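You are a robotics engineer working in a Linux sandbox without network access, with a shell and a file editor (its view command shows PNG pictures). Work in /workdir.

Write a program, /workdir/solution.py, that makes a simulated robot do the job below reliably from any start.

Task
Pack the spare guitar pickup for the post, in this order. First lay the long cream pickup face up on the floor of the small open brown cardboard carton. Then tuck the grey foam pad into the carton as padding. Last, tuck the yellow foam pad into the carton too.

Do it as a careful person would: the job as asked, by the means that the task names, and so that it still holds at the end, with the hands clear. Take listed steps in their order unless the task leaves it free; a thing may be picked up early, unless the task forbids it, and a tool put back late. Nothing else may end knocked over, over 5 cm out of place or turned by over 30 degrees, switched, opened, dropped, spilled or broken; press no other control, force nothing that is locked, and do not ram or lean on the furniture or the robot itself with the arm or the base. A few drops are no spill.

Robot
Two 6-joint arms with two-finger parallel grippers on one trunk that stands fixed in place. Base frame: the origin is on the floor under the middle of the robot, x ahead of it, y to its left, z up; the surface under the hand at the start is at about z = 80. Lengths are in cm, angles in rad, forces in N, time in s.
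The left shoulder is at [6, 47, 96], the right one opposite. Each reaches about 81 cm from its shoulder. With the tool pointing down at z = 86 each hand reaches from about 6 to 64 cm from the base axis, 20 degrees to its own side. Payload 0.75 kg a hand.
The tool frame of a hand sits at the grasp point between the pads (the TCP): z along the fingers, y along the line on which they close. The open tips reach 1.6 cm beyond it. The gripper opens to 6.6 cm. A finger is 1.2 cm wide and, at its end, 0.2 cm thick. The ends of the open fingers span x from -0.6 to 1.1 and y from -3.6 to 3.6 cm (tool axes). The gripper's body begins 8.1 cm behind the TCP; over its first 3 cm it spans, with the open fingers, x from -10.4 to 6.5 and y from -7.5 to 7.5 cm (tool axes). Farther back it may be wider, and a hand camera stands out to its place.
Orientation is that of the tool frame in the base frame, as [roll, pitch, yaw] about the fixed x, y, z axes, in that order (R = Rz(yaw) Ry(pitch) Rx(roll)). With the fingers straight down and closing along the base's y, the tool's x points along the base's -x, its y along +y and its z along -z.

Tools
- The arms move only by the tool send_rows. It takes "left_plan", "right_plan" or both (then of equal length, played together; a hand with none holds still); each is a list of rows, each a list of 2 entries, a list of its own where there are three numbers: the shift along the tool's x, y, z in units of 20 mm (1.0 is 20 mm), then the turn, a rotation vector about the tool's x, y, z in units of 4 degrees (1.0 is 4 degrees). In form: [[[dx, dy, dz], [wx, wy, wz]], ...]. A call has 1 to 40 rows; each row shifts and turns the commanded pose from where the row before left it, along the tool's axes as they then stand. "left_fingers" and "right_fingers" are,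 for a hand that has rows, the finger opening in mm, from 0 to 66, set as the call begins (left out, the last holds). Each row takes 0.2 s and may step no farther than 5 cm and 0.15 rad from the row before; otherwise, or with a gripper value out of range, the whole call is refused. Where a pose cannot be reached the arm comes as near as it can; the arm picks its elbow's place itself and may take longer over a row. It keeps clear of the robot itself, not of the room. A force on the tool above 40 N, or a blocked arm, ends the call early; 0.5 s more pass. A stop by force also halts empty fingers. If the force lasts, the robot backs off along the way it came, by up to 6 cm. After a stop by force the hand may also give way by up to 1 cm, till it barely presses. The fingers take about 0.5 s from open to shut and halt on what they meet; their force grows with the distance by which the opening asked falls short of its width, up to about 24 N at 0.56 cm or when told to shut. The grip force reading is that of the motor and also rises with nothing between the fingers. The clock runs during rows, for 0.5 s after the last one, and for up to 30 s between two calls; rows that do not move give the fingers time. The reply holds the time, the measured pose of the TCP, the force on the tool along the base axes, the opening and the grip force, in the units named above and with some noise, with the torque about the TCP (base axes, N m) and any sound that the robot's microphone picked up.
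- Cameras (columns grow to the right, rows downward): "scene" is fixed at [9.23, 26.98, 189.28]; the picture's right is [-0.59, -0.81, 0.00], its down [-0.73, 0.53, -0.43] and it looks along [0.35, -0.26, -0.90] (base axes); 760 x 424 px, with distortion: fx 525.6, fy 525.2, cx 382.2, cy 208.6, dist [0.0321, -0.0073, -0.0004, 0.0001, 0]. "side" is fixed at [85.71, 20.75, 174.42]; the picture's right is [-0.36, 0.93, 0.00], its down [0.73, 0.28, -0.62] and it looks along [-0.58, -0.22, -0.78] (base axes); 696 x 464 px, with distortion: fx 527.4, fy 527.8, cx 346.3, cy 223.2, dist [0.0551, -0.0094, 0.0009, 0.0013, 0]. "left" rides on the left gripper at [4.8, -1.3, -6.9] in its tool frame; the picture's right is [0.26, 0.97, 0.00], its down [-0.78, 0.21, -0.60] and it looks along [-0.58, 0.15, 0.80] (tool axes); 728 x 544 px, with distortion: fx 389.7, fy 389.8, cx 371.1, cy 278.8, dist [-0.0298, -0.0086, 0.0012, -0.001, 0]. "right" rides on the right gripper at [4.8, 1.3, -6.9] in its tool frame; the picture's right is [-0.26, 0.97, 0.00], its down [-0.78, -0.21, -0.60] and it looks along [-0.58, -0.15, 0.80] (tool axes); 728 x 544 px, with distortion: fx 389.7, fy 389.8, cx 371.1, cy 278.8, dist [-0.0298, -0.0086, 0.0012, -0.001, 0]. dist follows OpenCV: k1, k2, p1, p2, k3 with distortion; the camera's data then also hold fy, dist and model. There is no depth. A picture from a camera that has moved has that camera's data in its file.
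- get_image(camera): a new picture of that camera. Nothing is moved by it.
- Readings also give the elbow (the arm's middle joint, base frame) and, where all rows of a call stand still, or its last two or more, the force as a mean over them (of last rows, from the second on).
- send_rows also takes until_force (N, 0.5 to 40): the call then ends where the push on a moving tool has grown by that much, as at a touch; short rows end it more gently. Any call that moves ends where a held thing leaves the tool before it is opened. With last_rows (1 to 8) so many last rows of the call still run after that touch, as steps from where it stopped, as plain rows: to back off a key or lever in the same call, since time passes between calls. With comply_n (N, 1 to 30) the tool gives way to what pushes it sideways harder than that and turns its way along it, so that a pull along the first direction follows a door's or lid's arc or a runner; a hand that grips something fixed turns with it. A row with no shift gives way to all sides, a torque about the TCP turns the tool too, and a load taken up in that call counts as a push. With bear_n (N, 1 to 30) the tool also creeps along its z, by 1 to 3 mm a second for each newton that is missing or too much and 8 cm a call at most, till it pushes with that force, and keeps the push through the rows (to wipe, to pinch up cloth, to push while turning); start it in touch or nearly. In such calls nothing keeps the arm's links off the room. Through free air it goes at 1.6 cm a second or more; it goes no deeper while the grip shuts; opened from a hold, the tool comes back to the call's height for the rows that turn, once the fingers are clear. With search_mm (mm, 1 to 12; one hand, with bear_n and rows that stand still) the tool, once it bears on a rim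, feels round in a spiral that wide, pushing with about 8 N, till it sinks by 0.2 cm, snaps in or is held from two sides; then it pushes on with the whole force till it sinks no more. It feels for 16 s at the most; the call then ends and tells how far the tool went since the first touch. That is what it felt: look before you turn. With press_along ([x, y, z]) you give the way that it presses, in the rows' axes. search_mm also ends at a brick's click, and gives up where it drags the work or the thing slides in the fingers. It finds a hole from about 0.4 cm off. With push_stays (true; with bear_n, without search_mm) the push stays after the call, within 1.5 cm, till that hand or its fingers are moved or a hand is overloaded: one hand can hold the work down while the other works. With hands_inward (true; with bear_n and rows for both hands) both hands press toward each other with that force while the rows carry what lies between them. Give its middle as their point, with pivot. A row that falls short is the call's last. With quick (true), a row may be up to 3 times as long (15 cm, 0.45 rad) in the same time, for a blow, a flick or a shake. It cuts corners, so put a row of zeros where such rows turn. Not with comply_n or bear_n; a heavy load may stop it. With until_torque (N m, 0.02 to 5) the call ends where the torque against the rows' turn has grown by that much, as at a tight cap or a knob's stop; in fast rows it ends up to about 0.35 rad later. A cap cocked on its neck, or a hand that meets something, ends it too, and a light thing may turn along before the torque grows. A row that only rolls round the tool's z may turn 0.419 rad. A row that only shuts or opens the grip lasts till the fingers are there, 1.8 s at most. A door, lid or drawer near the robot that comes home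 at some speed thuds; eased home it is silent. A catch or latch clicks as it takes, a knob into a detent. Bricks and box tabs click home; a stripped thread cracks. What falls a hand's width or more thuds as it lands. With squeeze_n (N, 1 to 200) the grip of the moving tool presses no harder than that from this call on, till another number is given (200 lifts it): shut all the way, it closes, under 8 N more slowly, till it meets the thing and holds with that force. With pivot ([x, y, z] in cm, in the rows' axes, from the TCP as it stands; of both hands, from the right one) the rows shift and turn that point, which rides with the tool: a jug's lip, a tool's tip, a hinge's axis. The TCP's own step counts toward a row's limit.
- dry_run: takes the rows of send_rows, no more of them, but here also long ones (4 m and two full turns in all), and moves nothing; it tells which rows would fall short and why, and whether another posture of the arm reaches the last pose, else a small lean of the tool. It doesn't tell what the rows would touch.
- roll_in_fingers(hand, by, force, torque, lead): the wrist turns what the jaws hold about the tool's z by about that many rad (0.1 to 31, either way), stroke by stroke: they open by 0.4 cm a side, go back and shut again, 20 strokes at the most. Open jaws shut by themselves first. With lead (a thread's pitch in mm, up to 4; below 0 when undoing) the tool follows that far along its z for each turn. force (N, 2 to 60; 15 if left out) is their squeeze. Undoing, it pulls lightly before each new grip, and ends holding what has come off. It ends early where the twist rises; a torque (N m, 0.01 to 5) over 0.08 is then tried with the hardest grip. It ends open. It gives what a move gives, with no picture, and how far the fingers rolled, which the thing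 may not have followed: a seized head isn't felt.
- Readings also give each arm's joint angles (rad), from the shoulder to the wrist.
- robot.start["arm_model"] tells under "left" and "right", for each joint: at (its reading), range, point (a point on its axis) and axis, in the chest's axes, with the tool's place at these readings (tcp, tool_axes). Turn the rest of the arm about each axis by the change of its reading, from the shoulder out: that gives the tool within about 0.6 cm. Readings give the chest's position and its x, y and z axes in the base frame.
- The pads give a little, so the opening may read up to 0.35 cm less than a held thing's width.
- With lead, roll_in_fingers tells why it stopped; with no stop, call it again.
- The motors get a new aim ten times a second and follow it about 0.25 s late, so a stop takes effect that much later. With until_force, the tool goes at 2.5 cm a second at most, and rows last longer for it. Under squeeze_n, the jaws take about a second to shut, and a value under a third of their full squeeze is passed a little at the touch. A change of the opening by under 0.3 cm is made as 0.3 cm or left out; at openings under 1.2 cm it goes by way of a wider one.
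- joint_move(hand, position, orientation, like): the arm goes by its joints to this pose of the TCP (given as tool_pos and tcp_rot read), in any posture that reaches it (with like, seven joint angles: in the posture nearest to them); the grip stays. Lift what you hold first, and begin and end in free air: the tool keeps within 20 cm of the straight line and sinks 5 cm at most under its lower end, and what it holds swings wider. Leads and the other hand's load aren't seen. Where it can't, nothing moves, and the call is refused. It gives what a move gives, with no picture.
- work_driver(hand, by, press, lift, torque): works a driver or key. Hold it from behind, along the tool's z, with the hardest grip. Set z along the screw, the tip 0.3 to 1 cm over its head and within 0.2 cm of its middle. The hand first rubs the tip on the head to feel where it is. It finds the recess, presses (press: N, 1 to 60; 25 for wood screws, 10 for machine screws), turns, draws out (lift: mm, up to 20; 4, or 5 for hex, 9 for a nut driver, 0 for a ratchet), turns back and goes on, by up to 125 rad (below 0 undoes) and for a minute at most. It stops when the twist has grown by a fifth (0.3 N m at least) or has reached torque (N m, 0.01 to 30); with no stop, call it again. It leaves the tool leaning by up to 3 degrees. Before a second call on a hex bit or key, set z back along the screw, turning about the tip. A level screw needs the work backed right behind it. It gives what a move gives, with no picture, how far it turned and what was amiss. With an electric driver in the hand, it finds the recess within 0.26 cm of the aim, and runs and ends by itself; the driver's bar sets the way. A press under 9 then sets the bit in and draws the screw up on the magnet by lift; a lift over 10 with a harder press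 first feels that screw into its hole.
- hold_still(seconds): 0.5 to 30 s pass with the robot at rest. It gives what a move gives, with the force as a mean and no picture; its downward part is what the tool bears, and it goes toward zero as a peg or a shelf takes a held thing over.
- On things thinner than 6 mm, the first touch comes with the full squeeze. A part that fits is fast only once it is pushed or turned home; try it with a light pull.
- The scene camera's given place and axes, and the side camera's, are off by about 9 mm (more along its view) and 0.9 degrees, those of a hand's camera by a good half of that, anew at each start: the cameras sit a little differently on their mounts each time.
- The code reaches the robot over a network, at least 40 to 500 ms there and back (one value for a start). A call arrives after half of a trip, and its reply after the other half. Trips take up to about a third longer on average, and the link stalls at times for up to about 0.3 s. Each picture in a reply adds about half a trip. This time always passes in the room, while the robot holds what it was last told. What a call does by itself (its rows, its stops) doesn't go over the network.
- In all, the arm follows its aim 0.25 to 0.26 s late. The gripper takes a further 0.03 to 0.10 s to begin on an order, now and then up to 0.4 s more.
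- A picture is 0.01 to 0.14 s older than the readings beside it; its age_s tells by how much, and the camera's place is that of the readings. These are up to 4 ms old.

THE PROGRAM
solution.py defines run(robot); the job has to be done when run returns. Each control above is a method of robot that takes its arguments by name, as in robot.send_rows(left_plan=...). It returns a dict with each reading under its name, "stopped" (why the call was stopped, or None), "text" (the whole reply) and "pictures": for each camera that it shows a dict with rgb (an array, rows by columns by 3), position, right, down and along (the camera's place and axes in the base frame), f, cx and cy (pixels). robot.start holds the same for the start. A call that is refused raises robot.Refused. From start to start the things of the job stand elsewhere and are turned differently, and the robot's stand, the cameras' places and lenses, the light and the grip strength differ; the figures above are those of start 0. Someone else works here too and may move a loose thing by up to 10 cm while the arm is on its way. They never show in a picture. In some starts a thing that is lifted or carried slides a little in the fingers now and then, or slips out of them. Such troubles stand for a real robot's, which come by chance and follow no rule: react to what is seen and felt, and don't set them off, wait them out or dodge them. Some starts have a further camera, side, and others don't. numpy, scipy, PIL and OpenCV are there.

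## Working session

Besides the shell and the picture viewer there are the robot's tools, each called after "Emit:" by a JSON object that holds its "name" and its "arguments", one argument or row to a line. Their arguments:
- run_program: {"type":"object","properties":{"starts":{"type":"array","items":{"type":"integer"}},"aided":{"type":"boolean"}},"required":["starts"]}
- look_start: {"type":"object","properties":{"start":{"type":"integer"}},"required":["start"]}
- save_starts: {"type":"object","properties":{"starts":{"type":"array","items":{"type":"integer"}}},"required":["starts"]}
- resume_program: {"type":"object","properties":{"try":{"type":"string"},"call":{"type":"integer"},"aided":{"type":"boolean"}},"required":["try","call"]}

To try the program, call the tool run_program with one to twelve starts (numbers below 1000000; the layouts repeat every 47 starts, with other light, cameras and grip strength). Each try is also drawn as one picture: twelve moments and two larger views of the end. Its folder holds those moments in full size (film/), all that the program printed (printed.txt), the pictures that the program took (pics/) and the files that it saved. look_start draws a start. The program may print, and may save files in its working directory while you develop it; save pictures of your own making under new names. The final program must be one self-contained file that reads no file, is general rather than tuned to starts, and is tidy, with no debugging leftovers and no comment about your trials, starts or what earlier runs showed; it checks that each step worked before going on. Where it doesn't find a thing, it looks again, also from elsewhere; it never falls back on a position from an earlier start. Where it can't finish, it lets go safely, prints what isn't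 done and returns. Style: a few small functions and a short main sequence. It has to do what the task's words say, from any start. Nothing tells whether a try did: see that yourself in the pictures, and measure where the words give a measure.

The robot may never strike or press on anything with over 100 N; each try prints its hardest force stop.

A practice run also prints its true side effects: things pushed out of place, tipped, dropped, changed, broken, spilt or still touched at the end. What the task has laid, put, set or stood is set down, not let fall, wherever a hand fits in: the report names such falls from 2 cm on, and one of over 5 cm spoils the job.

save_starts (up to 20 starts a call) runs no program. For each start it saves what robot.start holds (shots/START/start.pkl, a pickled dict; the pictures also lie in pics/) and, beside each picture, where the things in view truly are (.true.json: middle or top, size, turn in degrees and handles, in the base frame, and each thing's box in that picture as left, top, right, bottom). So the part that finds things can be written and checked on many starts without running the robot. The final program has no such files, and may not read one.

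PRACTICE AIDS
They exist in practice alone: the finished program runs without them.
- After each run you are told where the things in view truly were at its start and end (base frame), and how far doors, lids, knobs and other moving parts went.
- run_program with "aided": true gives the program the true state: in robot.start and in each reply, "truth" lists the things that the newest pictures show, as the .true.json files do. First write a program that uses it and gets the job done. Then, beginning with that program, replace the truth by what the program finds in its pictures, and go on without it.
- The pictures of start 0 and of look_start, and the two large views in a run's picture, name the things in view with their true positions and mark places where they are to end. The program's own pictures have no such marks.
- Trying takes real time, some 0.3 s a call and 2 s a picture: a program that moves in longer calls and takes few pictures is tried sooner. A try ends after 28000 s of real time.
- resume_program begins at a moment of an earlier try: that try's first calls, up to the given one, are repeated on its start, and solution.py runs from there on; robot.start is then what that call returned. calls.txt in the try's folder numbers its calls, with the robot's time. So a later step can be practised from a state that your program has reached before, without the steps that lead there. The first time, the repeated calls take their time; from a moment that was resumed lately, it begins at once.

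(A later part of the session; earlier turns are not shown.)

View /tmp/m0.png

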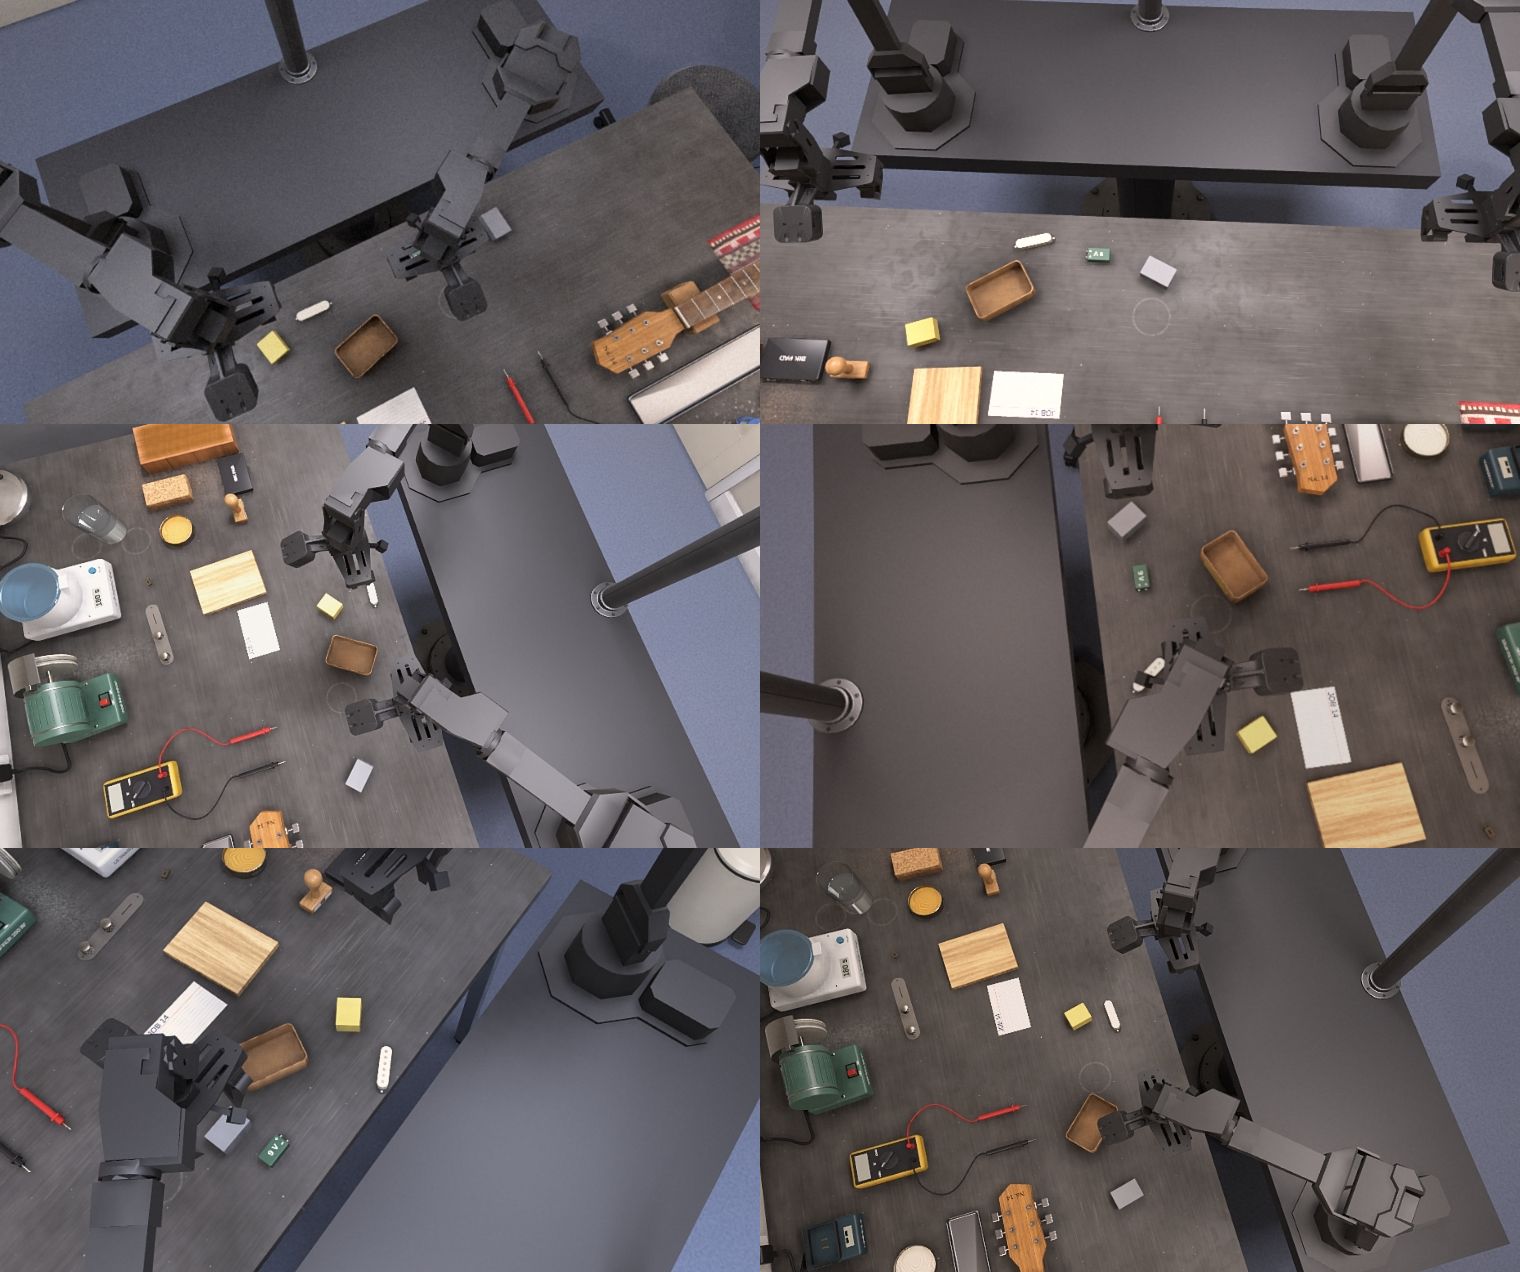

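View /tmp/m1.png

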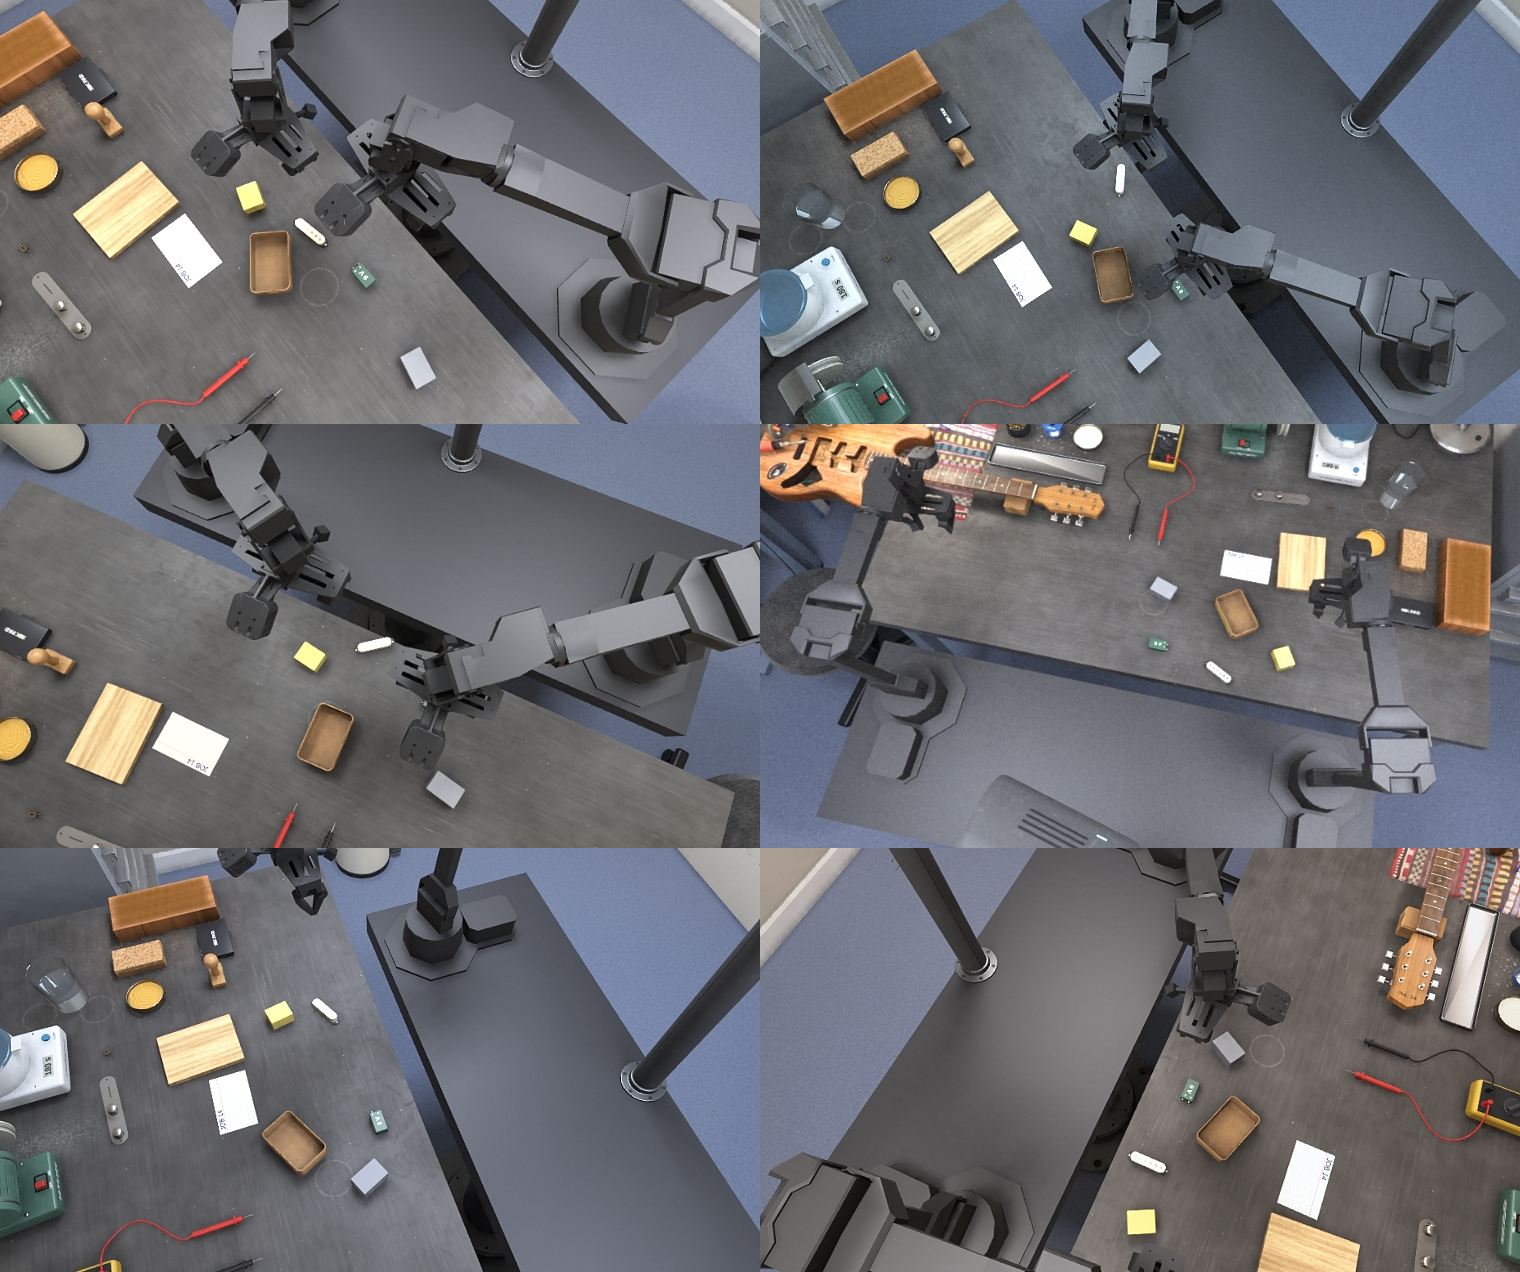

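```bash
mkdir -p /workdir/dev; cd /workdir/dev; cat > lib0.py <<'E'
import numpy as np, cv2, pickle, time
from scipy.spatial.transform import Rotation as Rot
np.set_printoptions(precision=2, suppress=True, linewidth=160)
LOG=[]
def tool(yaw, pitch=0., roll=0.):
    return Rot.from_euler('z',yaw,degrees=True).as_matrix()@np.diag([-1.,1,-1])@Rot.from_euler('yx',[pitch,roll],degrees=True).as_matrix()
class Arm:
    def __init__(s,robot,side):
        s.robot,s.side=robot,side; s.read(robot.start); s.cp,s.cR=s.p.copy(),s.R.copy()
    def read(s,r):
        s.r=r; s.p=np.array(r[s.side+'_tool_pos']); s.R=Rot.from_euler('xyz',r[s.side+'_tcp_rot']).as_matrix()
    def rows(s,p,R,step=2.,astep=.12):
        rv=Rot.from_matrix(s.cR.T@R).as_rotvec(); d=np.array(p)-s.cp
        n=int(max(1,np.ceil(np.linalg.norm(d)/step),np.ceil(np.linalg.norm(rv)/astep)))
        out=[]
        for i in range(n):
            Ri=s.cR@Rot.from_rotvec(rv*i/n).as_matrix()
            out.append([list(Ri.T@d/n/2),list(np.degrees(rv)/n/4)])
        return out
    def go(s,p,R=None,f=None,step=2.,still=0,tag='',**kw):
        R=s.cR if R is None else R
        rows=s.rows(p,R,step)+[[[0,0,0],[0,0,0]]]*still
        if f is not None: kw[s.side+'_fingers']=f
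        for i in range(0,len(rows),40):
            r=s.robot.send_rows(**{s.side+'_plan':rows[i:i+40]},**kw)
        s.cp,s.cR=np.array(p,float),R; s.read(r)
        print(tag,'t',r['clock'],'cmd',s.cp,'err',s.p-s.cp,'rot',np.degrees(Rot.from_matrix(s.R@s.cR.T).as_rotvec()),'F',r[s.side+'_ft_force'],'open',r[s.side+'_opening'],r[s.side+'_gripper_force'],r['stopped'],list(r['pictures']))
        return r
    def shot(s,tag,cam=None):
        r=s.robot.get_image(camera=cam or s.side); LOG.append((tag,r)); return r
def save():
    pickle.dump(LOG,open('log.pkl','wb'))
E
cat > e1.py <<'E'
def run(robot):
    a=Arm(robot,'right'); l=Arm(robot,'left')
    T={t['name']:t for t in robot.start['truth']}
    r=a.go(a.cp+[0,0,-2]); print(r['text']); print(r.keys())
    r=a.shot('o66'); print(r['text']); print(r.keys())
    for f in (40,20,0):
        a.go(a.cp,f=f,still=3); a.shot('o%d'%f)
    a.go(a.cp,f=66,still=3)
    c=np.array(T['open screw carton']['centre'])
    for h in (14,8,4.5):
        a.go(c+[0,0,h],tool(89)); a.shot('carton%d'%h)
    for i in range(6):
        a.go(a.cp+[0.15,0,0],tag='dx')
    for i in range(6):
        a.go(a.cp+[0,0.15,0],tag='dy')
    for i in range(6):
        a.go(a.cp+[0,0,0.15],tag='dz')
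    a.go(a.cp+[0,0,6])
    c=np.array(T['cream spare pickup']['centre'])
    for h in (10,5,2.5):
        a.go(c+[0,0,h],tool(-48)); a.shot('pickup%d'%h)
    a.go(a.cp+[0,0,8])
    c=np.array(T['yellow foam wax applicator']['centre'])
    for h in (10,5):
        a.go(c+[0,0,h],tool(103-180)); a.shot('yellow%d'%h)
    a.go(a.cp+[0,0,8])
    a.go([35,-8,100],tool(0),f=30)
    l.go([30,25,104],tool(-90,0))
    l.go([30,12,100],tool(-90,35))
    l.shot('other')
    a.go(a.cp,tool(90)); l.shot('other2')
    save()
E
cat lib0.py e1.py > ../solution.py
```

```text
(no output)
```

Emit:
{"name": "run_program", "arguments": {
  "starts": [0],
  "aided": true
}}

```text
start 0: the program ran to its end; ended at 57 s after 52 calls; force stops 0; side effects: none; picture: runs/003_start0/film.png
truly, at the start (base frame, cm): cream spare pickup middle [28.8, -28.9, 80.7], turned -48.0 degrees; screw box top [47.0, -30.9, 80.4], turned 89.0 degrees; grey foam cleaning pad middle [33.0, -2.1, 81.4]; open screw carton middle [47.0, -30.9, 81.8], turned 89.0 degrees; yellow foam wax applicator middle [46.4, -43.8, 81.4]; first tuning peg middle [59.8, 33.5, 83.3], turned to 0.0 degrees (shut 0.0, open 360.0); first string post middle [62.9, 33.5, 85.7], turned to 0.0 degrees (shut 0.0, open 360.0); second tuning peg middle [59.8, 30.1, 83.3], turned to 0.0 degrees (shut 0.0, open 360.0); cork-faced neck rest middle [65.0, 45.0, 81.8], turned -90.0 degrees; third tuning peg middle [59.8, 26.7, 83.3], turned to 0.0 degrees (shut 0.0, open 360.0); fourth string post middle [67.1, 33.5, 85.7], turned to -0.0 degrees (shut 0.0, open 360.0); fourth tuning peg middle [70.2, 33.5, 83.3], turned to -0.0 degrees (shut 0.0, open 360.0); rubber stamp middle [55.0, -51.0, 83.9],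 turned -90.0 degrees; fifth tuning peg middle [70.2, 30.1, 83.3], turned to -0.0 degrees (shut 0.0, open 360.0); nine volt battery middle [31.5, -12.8, 80.8], turned -90.0 degrees; sixth tuning peg middle [70.2, 26.7, 83.3], turned to -0.0 degrees (shut 0.0, open 360.0)
truly, at the end (base frame, cm): cream spare pickup middle [28.8, -28.9, 80.7], turned -48.0 degrees; screw box top [45.4, -25.4, 80.4], turned 89.0 degrees; grey foam cleaning pad middle [33.0, -2.1, 81.4]; open screw carton middle [45.4, -25.4, 81.8], turned 89.0 degrees; yellow foam wax applicator middle [46.4, -43.8, 81.4]; nine volt battery middle [31.5, -12.8, 80.8], turned -90.0 degrees; white index card middle [58.0, -19.0, 80.0], turned -90.0 degrees; third tuning peg middle [59.8, 26.7, 83.3], turned to 0.0 degrees (shut 0.0, open 360.0); red test probe middle [64.5, 5.0, 80.6], turned -90.0 degrees; second tuning peg middle [59.8, 30.1, 83.3], turned to 0.0 degrees (shut 0.0, open 360.0); third string post middle [62.9, 26.7, 85.7], turned to 0.0 degrees (shut 0.0, open 360.0); black test probe middle [64.5, 13.0, 80.6], turned -90.0 degrees; second string post middle [62.9, 30.1, 85.7], turned to 0.0 degrees (shut 0.0, open 360.0); first tuning peg middle [59.8, 33.5, 83.3], turned to 0.0 degrees (shut 0.0, open 360.0); maple finish sample middle [62.0, -33.0, 80.6], turned -86.0 degrees; first string post middle [62.9, 33.5, 85.7], turned to 0.0 degrees (shut 0.0, open 360.0)
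truly, parts that move: first tuning peg turns from 0 (shut) to 360 (open) degrees: 0 at the start, 0 to 0 on the way, 0 at the end; first string post turns from 0 (shut) to 360 (open) degrees: 0 at the start, 0 to 0 on the way, 0 at the end; second tuning peg turns from 0 (shut) to 360 (open) degrees: 0 at the start, 0 to 0 on the way, 0 at the end; third tuning peg turns from 0 (shut) to 360 (open) degrees: 0 at the start, 0 to 0 on the way, 0 at the end; fourth string post turns from 0 (shut) to 360 (open) degrees: -0 at the start, -0 to -0 on the way, -0 at the end; fourth tuning peg turns from 0 (shut) to 360 (open) degrees: -0 at the start, -0 to -0 on the way, -0 at the end; fifth tuning peg turns from 0 (shut) to 360 (open) degrees: -0 at the start, -0 to -0 on the way, -0 at the end; sixth tuning peg turns from 0 (shut) to 360 (open) degrees: -0 at the start, -0 to -0 on the way, -0 at the end
F [-13.0, -5.4, 0.1] open 6.57 0.1 None []
dy t 22.4 cmd [ 47.9  -30.15  86.3 ] err [-0.13 -0.2  -0.04] rot [-0.11  0.21 -0.1 ] F [-14.7, -6.7, -0.3] open 6.57 0.1 None []
dy t 23.2 cmd [ 47.9 -30.   86.3] err [-0.15 -0.22 -0.03] rot [-0.11  0.21  0.01] F [-12.3, -6.1, -1.0] open 6.57 0.0 None []
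dz t 24.0 cmd [ 47.9  -30.    86.45] err [-0.16 -0.18 -0.08] rot [-0.17  0.32 -0.1 ] F [-16.0, -6.5, -1.7] open 6.57 0.1 None []
dz t 24.8 cmd [ 47.9 -30.   86.6] err [-0.17 -0.18 -0.21] rot [-0.17  0.38  0.01] F [-13.1, -5.3, -1.0] open 6.57 0.1 None []
dz t 25.6 cmd [ 47.9  -30.    86.75] err [-0.19 -0.16 -0.3 ] rot [-0.28  0.5   0.01] F [-13.0, -5.1, -2.8] open 6.57 0.0 None []
dz t 26.4 cmd [ 47.9 -30.   86.9] err [-0.21 -0.17 -0.43] rot [-0.28  0.61  0.01] F [-9.9, -4.0, -1.7] open 6.57 0.1 None []
dz t 27.1 cmd [ 47.9  -30.    87.05] err [-0.21 -0.2  -0.49] rot [-0.39  0.67  0.01] F [-6.6, -2.7, -3.1] open 6.57 0.0 None []
dz t 27.9 cmd [ 47.9 -30.   87.2] err [-0.28 -0.2  -0.6 ] rot [-0.39  0.9   0.01] F [-9.2, -4.5, -4.9] open 6.57 0.0 None []
 t 29.3 cmd [ 47.9 -30.   93.2] err [-0.24 -0.13 -1.71] rot [-0.82  2.11 -0.06] F [-1.4, -1.4, -9.3] open 6.57 0.0 None []
 t 33.9 cmd [ 28.8 -28.9  90.7] err [ 0.2  -0.07 -0.38] rot [-0.65  0.38  0.18] F [10.9, 7.7, -0.1] open 6.57 0.1 None []
 t 35.2 cmd [ 28.8 -28.9  85.7] err [0.33 0.07 0.42] rot [ 0.39 -0.86  0.13] F [2.4, 1.2, 7.6] open 6.57 0.1 None []
 t 36.3 cmd [ 28.8 -28.9  83.2] err [0.36 0.07 0.39] rot [ 0.39 -0.86  0.13] F [2.9, 1.2, 6.7] open 6.57 0.0 None []
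 t 37.9 cmd [ 28.8 -28.9  91.2] err [-0.27 -0.3  -0.92] rot [-0.8   0.71  0.18] F [-1.1, 0.8, -9.5] open 6.57 0.0 None []
 t 40.8 cmd [ 46.4 -43.8  91.4] err [-0.36  0.21 -0.02] rot [ 0.16 -0.17  0.3 ] F [-14.8, -0.7, -3.4] open 6.57 0.0 None []
 t 42.2 cmd [ 46.4 -43.8  86.4] err [0.13 0.13 0.4 ] rot [ 0.12 -0.54  0.13] F [3.3, 0.4, 5.6] open 6.57 0.0 None []
 t 43.7 cmd [ 46.4 -43.8  94.4] err [-0.29  0.04 -1.61] rot [0.01 1.74 0.02] F [-1.0, 0.5, -9.0] open 6.57 0.1 None []
 t 48.1 cmd [ 35.  -8. 100.] err [ 0.18 -0.36 -0.36] rot [-0.21 -0.17 -0.61] F [-12.3, -17.1, -7.5] open 3.0 0.1 None []
 t 51.5 cmd [ 30.  25. 104.] err [-0.13  0.21  0.09] rot [ 0.29 -0.49  0.58] F [-8.1, 8.3, -7.2] open 6.61 0.0 None []
 t 53.7 cmd [ 30.  12. 100.] err [ 0.07  0.08 -0.09] rot [ 0.18 -0.5   0.06] F [-9.5, 20.6, -5.2] open 6.61 0.2 None []
 t 57.2 cmd [ 35.  -8. 100.] err [ 0.17 -0.13 -0.38] rot [-0.54 -0.28 -9.69] F [-3.3, -4.6, -1.2] open 3.0 0.1 None []
```

```bash
cd /workdir/runs/003_start0; ls . pics film; head -c 6000 printed.txt; head -5 calls.txt
```

```text
.:
calls.txt
film
film.png
log.pkl
pics
printed.txt
solution.py

film:
00_0s.png
01_6s.png
02_11s.png
03_17s.png
04_22s.png
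05_28s.png
06_28s.png
07_34s.png
08_41s.png
09_48s.png
10_54s.png
11_57s.png

pics:
000_left.json
000_left.png
000_right.json
000_right.png
000_scene.json
000_scene.png
000_side.json
000_side.png
002_right.json
002_right.png
004_right.json
004_right.png
006_right.json
006_right.png
009_right.json
009_right.png
013_right.json
013_right.png
015_right.json
015_right.png
017_right.json
017_right.png
042_right.json
042_right.png
044_right.json
044_right.png
046_right.json
046_right.png
050_right.json
050_right.png
052_right.json
052_right.png
059_left.json
059_left.png
061_left.json
061_left.png
 t 0.8 cmd [ 32.29 -38.79 110.77] err [ 0.15  0.1  -0.06] rot [-0.17  0.52  0.  ] F [9.4, 3.8, 7.9] open 6.61 0.0 None []
clock: 0.8
left_tool_pos: [39.61, 47.05, 103.7]
left_tcp_rot: [-3.142, -0.009, 3.14]
left_ft_force: [1.8, 0.0, 2.9]
left_ft_torque: [0.14, 0.36, -0.01]
left_opening: 6.61
left_gripper_force: 0.0
left_joint angles: [-0.002, -0.07, 0.0, 1.73, 0.0, 1.491, -0.003]
left_elbow: [9.9, 47.0, 126.3]
right_tool_pos: [32.44, -38.69, 110.71]
right_tcp_rot: [-3.135, -0.016, -3.141]
right_ft_force: [9.4, 3.8, 7.9]
right_ft_torque: [0.03, 0.34, -0.01]
right_opening: 6.61
right_gripper_force: 0.0
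right_joint angles: [0.305, -0.25, 0.0, 1.682, -0.002, 1.728, 0.304]
right_elbow: [4.4, -47.49, 126.5]
right joints allow a turn about the tool's z of: [2.618, -3.316]
chest position: [0.01, 0.0, 96.0]
chest axes: [[1.0, 0.0, 0.0], [0.0, 1.0, 0.0], [0.0, 0.0, 1.0]]
dict_keys(['stopped', 'text', 'clock', 'left_tool_pos', 'left_tcp_rot', 'left_ft_force', 'left_ft_torque', 'left_opening', 'left_gripper_force', 'left_joint angles', 'left_elbow', 'right_tool_pos', 'right_tcp_rot', 'right_ft_force', 'right_ft_torque', 'right_opening', 'right_gripper_force', 'right_joint angles', 'right_elbow', "right joints allow a turn about the tool's z of", 'chest position', 'chest axes', 'truth', 'pictures'])
taken
dict_keys(['stopped', 'text', 'taken', 'truth', 'pictures'])
 t 2.6 cmd [ 32.29 -38.79 110.77] err [ 0.19  0.07 -0.23] rot [-0.29  0.52  0.  ] F [10.3, 2.7, 7.4] open 3.99 0.1 None []
 t 4.3 cmd [ 32.29 -38.79 110.77] err [ 0.18  0.08 -0.23] rot [-0.29  0.52  0.  ] F [4.5, 0.2, 0.5] open 2.01 0.1 None []
 t 6.0 cmd [ 32.29 -38.79 110.77] err [ 0.16  0.1  -0.23] rot [-0.17  0.52  0.  ] F [4.5, 0.7, 0.8] open 0.0 19.1 None []
 t 7.9 cmd [ 32.29 -38.79 110.77] err [ 0.15  0.1  -0.23] rot [-0.29  0.52  0.  ] F [6.7, 0.6, 4.7] open 6.57 0.0 None []
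 t 11.1 cmd [ 47.  -30.9  95.8] err [-0.43 -0.28  0.04] rot [-0.22  0.5  -0.79] F [-14.1, -6.7, -1.9] open 6.57 0.0 None []
 t 12.5 cmd [ 47.  -30.9  89.8] err [0.17 0.04 0.39] rot [-0.01 -0.32 -0.21] F [4.4, 1.0, 6.6] open 6.57 0.1 None []
 t 13.6 cmd [ 47.  -30.9  86.3] err [0.27 0.07 0.47] rot [-0.01 -0.32 -0.21] F [3.4, 1.1, 5.8] open 6.57 0.0 None []
dx t 14.5 cmd [ 47.15 -30.9   86.3 ] err [0.08 0.05 0.25] rot [-0.   -0.09 -0.1 ] F [-2.7, -1.3, 3.8] open 6.57 0.2 None []
dx t 15.3 cmd [ 47.3 -30.9  86.3] err [-0.09 -0.03  0.05] rot [-0.11  0.09 -0.1 ] F [-11.9, -4.7, 0.4] open 6.57 0.1 None []
dx t 16.1 cmd [ 47.45 -30.9   86.3 ] err [-0.19 -0.03 -0.06] rot [-0.17  0.21 -0.1 ] F [-15.1, -5.6, -0.7] open 6.57 0.1 None []
dx t 16.9 cmd [ 47.6 -30.9  86.3] err [-0.14  0.01 -0.04] rot [-0.11  0.21 -0.1 ] F [-15.8, -5.8, -0.2] open 6.57 0.0 None []
dx t 17.6 cmd [ 47.75 -30.9   86.3 ] err [-0.17 -0.04  0.  ] rot [-0.11  0.21 -0.1 ] F [-16.5, -5.6, -0.5] open 6.57 0.0 None []
dx t 18.4 cmd [ 47.9 -30.9  86.3] err [-0.19 -0.07 -0.11] rot [-0.11  0.21 -0.1 ] F [-16.1, -5.5, 0.2] open 6.57 0.0 None []
dy t 19.2 cmd [ 47.9  -30.75  86.3 ] err [-0.12 -0.17 -0.09] rot [-0.11  0.21 -0.22] F [-15.5, -5.5, 0.0] open 6.57 0.0 None []
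dy t 20.0 cmd [ 47.9 -30.6  86.3] err [-0.12 -0.28 -0.08] rot [-0.11  0.21 -0.1 ] F [-16.2, -6.7, -1.0] open 6.57 0.0 None []
dy t 20.8 cmd [ 47.9  -30.45  86.3 ] err [-0.07 -0.23 -0.08] rot [-0.11  0.21 -0.1 ] F [-15.1, -6.8, -1.4] open 6.57 0.0 None []
dy t 21.6 cmd [ 47.9 -30.3  86.3] err [-0.11 -0.26 -0.08] rot [-0.11  0.21 -0.1 ] F [-13.0, -5.4, 0.1] open 6.57 0.1 None []
dy t 22.4 cmd [ 47.9  -30.15  86.3 ] err [-0.13 -0.2  -0.04] rot [-0.11  0.21 -0.1 ] F [-14.7, -6.7, -0.3] open 6.57 0.1 None []
dy t 23.2 cmd [ 47.9 -30.   86.3] err [-0.15 -0.22 -0.03] rot [-0.11  0.21  0.01] F [-12.3, -6.1, -1.0] open 6.57 0.0 None []
dz t 24.0 cmd [ 47.9  -30.    86.45] err [-0.16 -0.18 -0.08] rot [-0.17  0.32 -0.1 ] F [-16.0, -6.5, -1.7] open 6.57 0.1 None []
dz t 24.8 cmd [ 47.9 -30.   86.6] err [-0.17 -0.18 -0.21] rot [-0.17  0.38  0.01] F [-13.1, -5.3, -1.0] open 6.57 0.1 None []
dz t 25.6 cmd [ 47.9  -30.    86.75] err [-0.19 -0.16 -0.3 ] rot [-0.28  0.5   0.01] F [-13.0, -5.1, -2.8] open 6.57 0.0 None []
dz t 26.4 cmd [ 47.9 -30.   86.9] err [-0.21 -0.17 -0.43] rot [-0.28  0.61  0.01] F [-9.9, -4.0, -1.7] open 6.57 0.1 None []
dz t 27.1 cmd [ 47.9  -30.    87.05] err [-0.21 -0.2  -0.49] rot [-0.39  0.67  0.01] F [-6.6, -2.7, -3.1] open 6.57 0.0 None []
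dz t 27.9 cmd [ 47.9 -30.   87.2] err [-0.28 -0.2  -0.6 ] rot [-0.39  0.9   0.01] F [-9.2, -4.5, -4.9] open 6.57 0.0 None []
 t 29.3 cmd [ 47.9 -30.   93.2] err [-0.24 -0.13 -1.71] rot [-0.82  2.11 -0.06] F [-1.4, -1.4, -9.3] open 6.57 0.0 None []
 t 33.9 cmd [ 28.8 -28.9  90.7] err [ 0.2  -0.07 -0.38] rot [-0.65  0.38  0.18] F [10.9, 7.7, -0.1] open 6.57 0.1 None []
 t 35.2 cmd [ 28.8 -28.9  85.7] err [0.33 0.07 0.42] rot [ 0.39 -0.86  0.13] F [2.4, 1.2, 7.6] open 6.57 0.1 None []
 t 36.3 cmd [ 28.8 -28.9  83.2] err [0.36 0.07 0.39] rot [ 0.39 -0.86  0.13] F [2.9, 1.2, 6.7] open 6.57 0.0 None []
 t 37.9 cmd [ 28.8 -28.9  91.2] err [-0.27 -0.3  -0.92] rot [-0.8   0.71  0.18] F [-1.1, 0.8, -9.5] open 6.57 0.0 None []
 t 40.8 cmd [ 46.4 -43.8  91.4] err [-0.36  0.21 -0.02] rot [ 0.16 -0.17  0.3 ] F [-14.8, -0.7, -3.4] open 6.57 0.0 None []
 t 42.2 cmd [ 46.4 -43.8  86.4] err [0.13 0.13 0.4 ] rot [ 0.12 -0.54  0.13] F [3.3, 0.4, 5.6] open 6.57 0.0 None []
 t 43.7 cmd [ 46.4 -43.8  94.4] err [-0.29  0.04 -1.61] rot [0.01 1.74 0.02] F [-1.0, 0.5, -9.0] open 6.57 0.1 None []
 t 48.1 cmd [ 35.  -8. 100.] err [ 0.18 -0.36 -0.36] rot [-0.21 -0.17 -0.61] F [-12.3, -17.1, -7.5] open 3.0 0.1 None []
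 t 51.5 cmd [ 30.  25. 104.] err [-0.13  0.21  0.09] rot [ 0.29 -0.49  0.58] F [-8.1, 8.3, -7.2] open 6.61 0.0 None []
 t 53.7 cmd [ 30.  12. 100.] err [ 0.07  0.08 -0.09] rot [ 0.18 -0.5   0.06] F [-9.5, 20.6, -5.2] open 6.61 0.2 None []
 t 57.2 cmd [ 35.  -8. 100.] err [ 0.17 -0.13 -0.38] rot [-0.54 -0.28 -9.69] F [-3.3, -4.6, -1.2] open 3.0 0.1 None []
1 0.8 s send_rows
2 0.9 s get_image
3 2.6 s send_rows
4 2.6 s get_image
5 4.3 s send_rows
```

```bash
cd /workdir/dev; cat > mont.py <<'E'
import sys,cv2,numpy as np
def mont(ims,cols,out,scale=1.0):
    ims=[cv2.imread(i) if isinstance(i,str) else i for i in ims]
    h=max(i.shape[0] for i in ims); w=max(i.shape[1] for i in ims)
    ims=[cv2.copyMakeBorder(i,0,h-i.shape[0],0,w-i.shape[1],0) for i in ims]
    while len(ims)%cols: ims.append(np.zeros_like(ims[0]))
    m=np.vstack([np.hstack(ims[i:i+cols]) for i in range(0,len(ims),cols)])
    if scale!=1: m=cv2.resize(m,None,fx=scale,fy=scale,interpolation=cv2.INTER_AREA)
    cv2.imwrite(out,m)
if __name__=='__main__':
    mont(sys.argv[4:],int(sys.argv[2]),sys.argv[1],float(sys.argv[3]))
E
P=../runs/003_start0/pics; python3 mont.py /tmp/a.png 2 1 $P/0{09,13,15,17}_right.png;  python3 mont.py /tmp/b.png 2 1 $P/0{44,46,52}_right.png $P/059_left.png
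```

```text
(no output)
```

View /tmp/a.png

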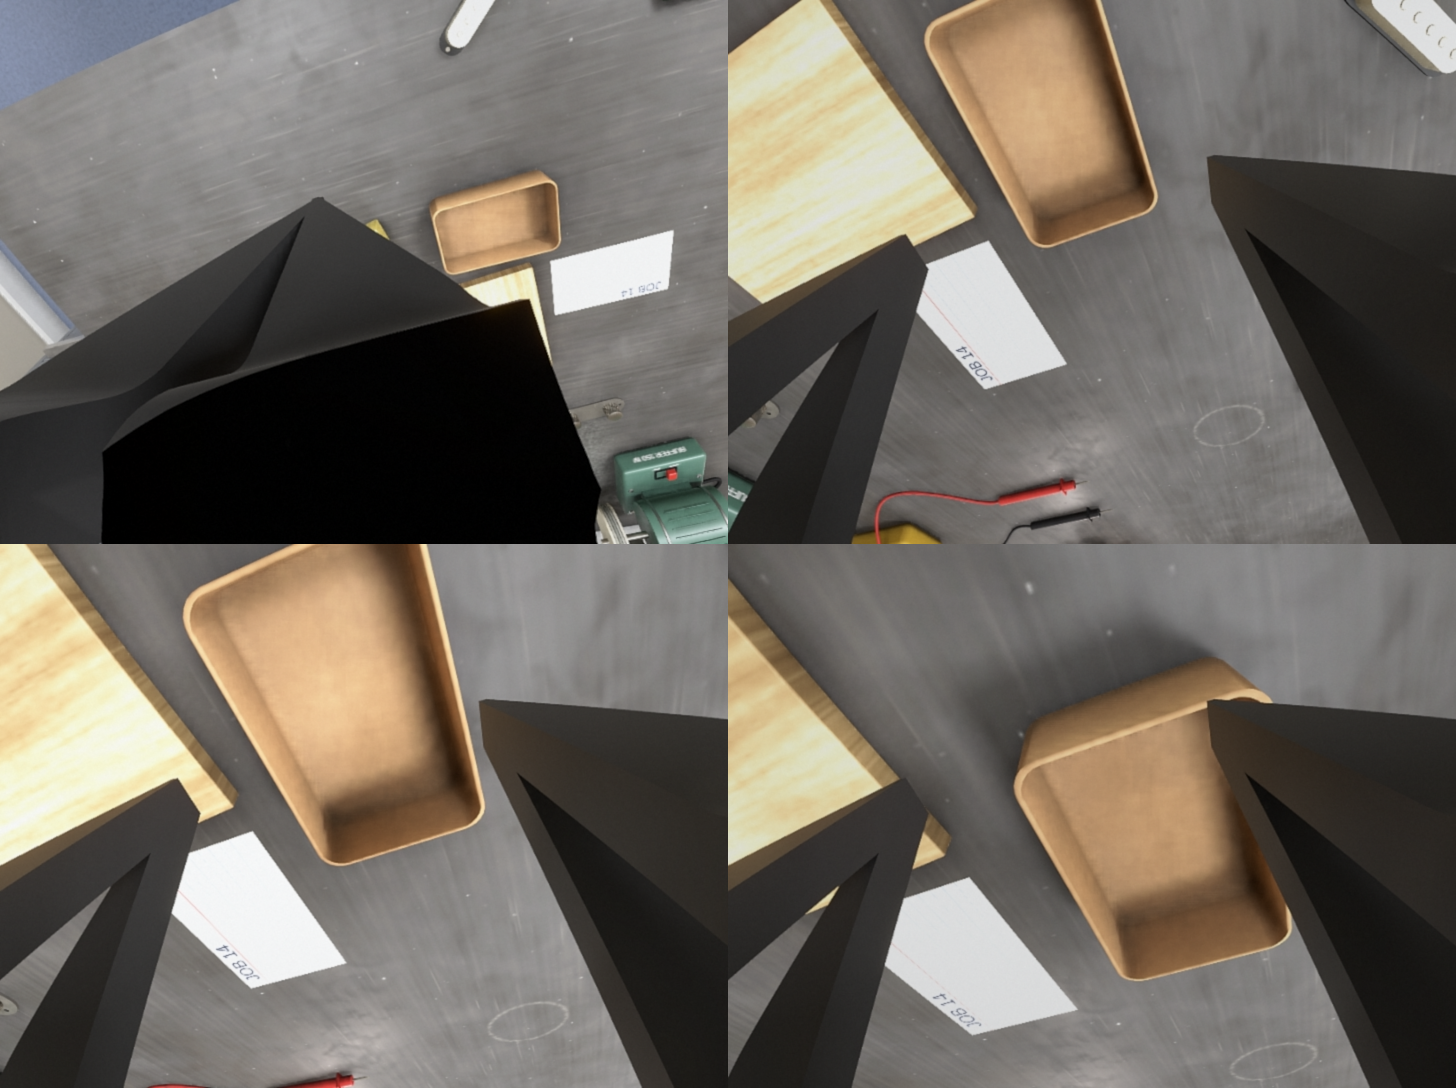

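View /tmp/b.png

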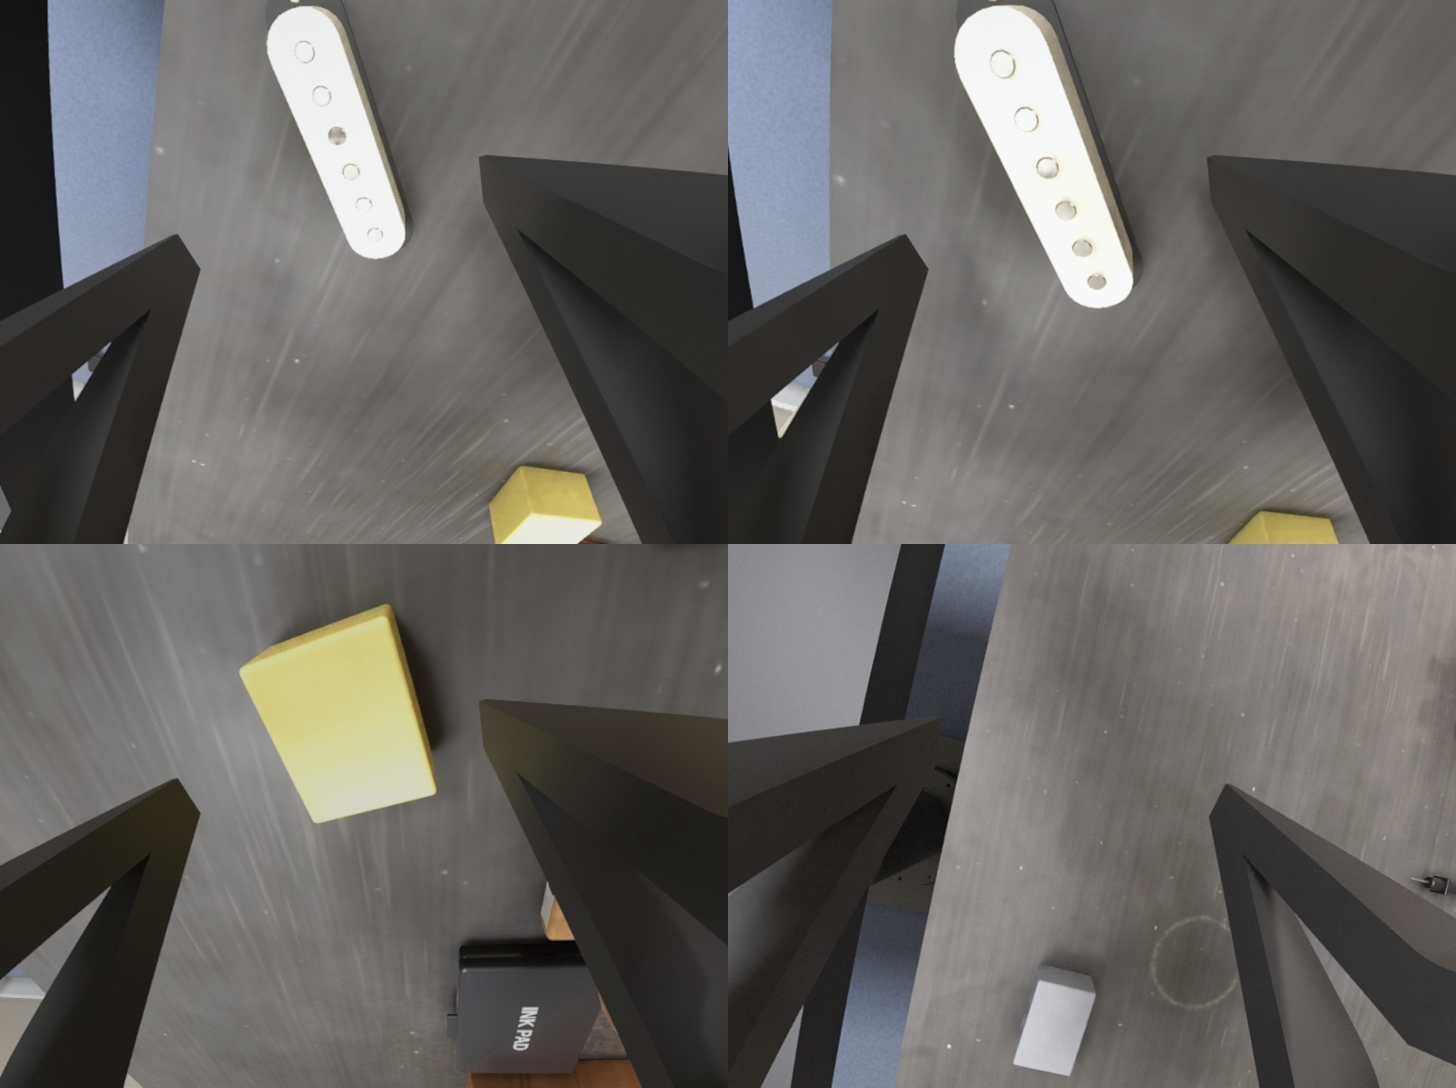

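```bash
cd /workdir/dev; P=../runs/003_start0/pics; python3 - <<'E'
import cv2,numpy as np
from mont import mont
ims=[]
for n in (2,4,6,9):
    im=cv2.imread(f'../runs/003_start0/pics/{n:03d}_right.png')
    im=(255*(im/255.)**0.55).astype(np.uint8)
    for x in range(0,728,100): cv2.line(im,(x,0),(x,8),(0,0,255),1); 
    for y in range(0,544,100): cv2.line(im,(0,y),(8,y),(0,0,255),1)
    ims.append(im)
mont(ims,2,'/tmp/a.png')
E
```

```text
(no output)
```

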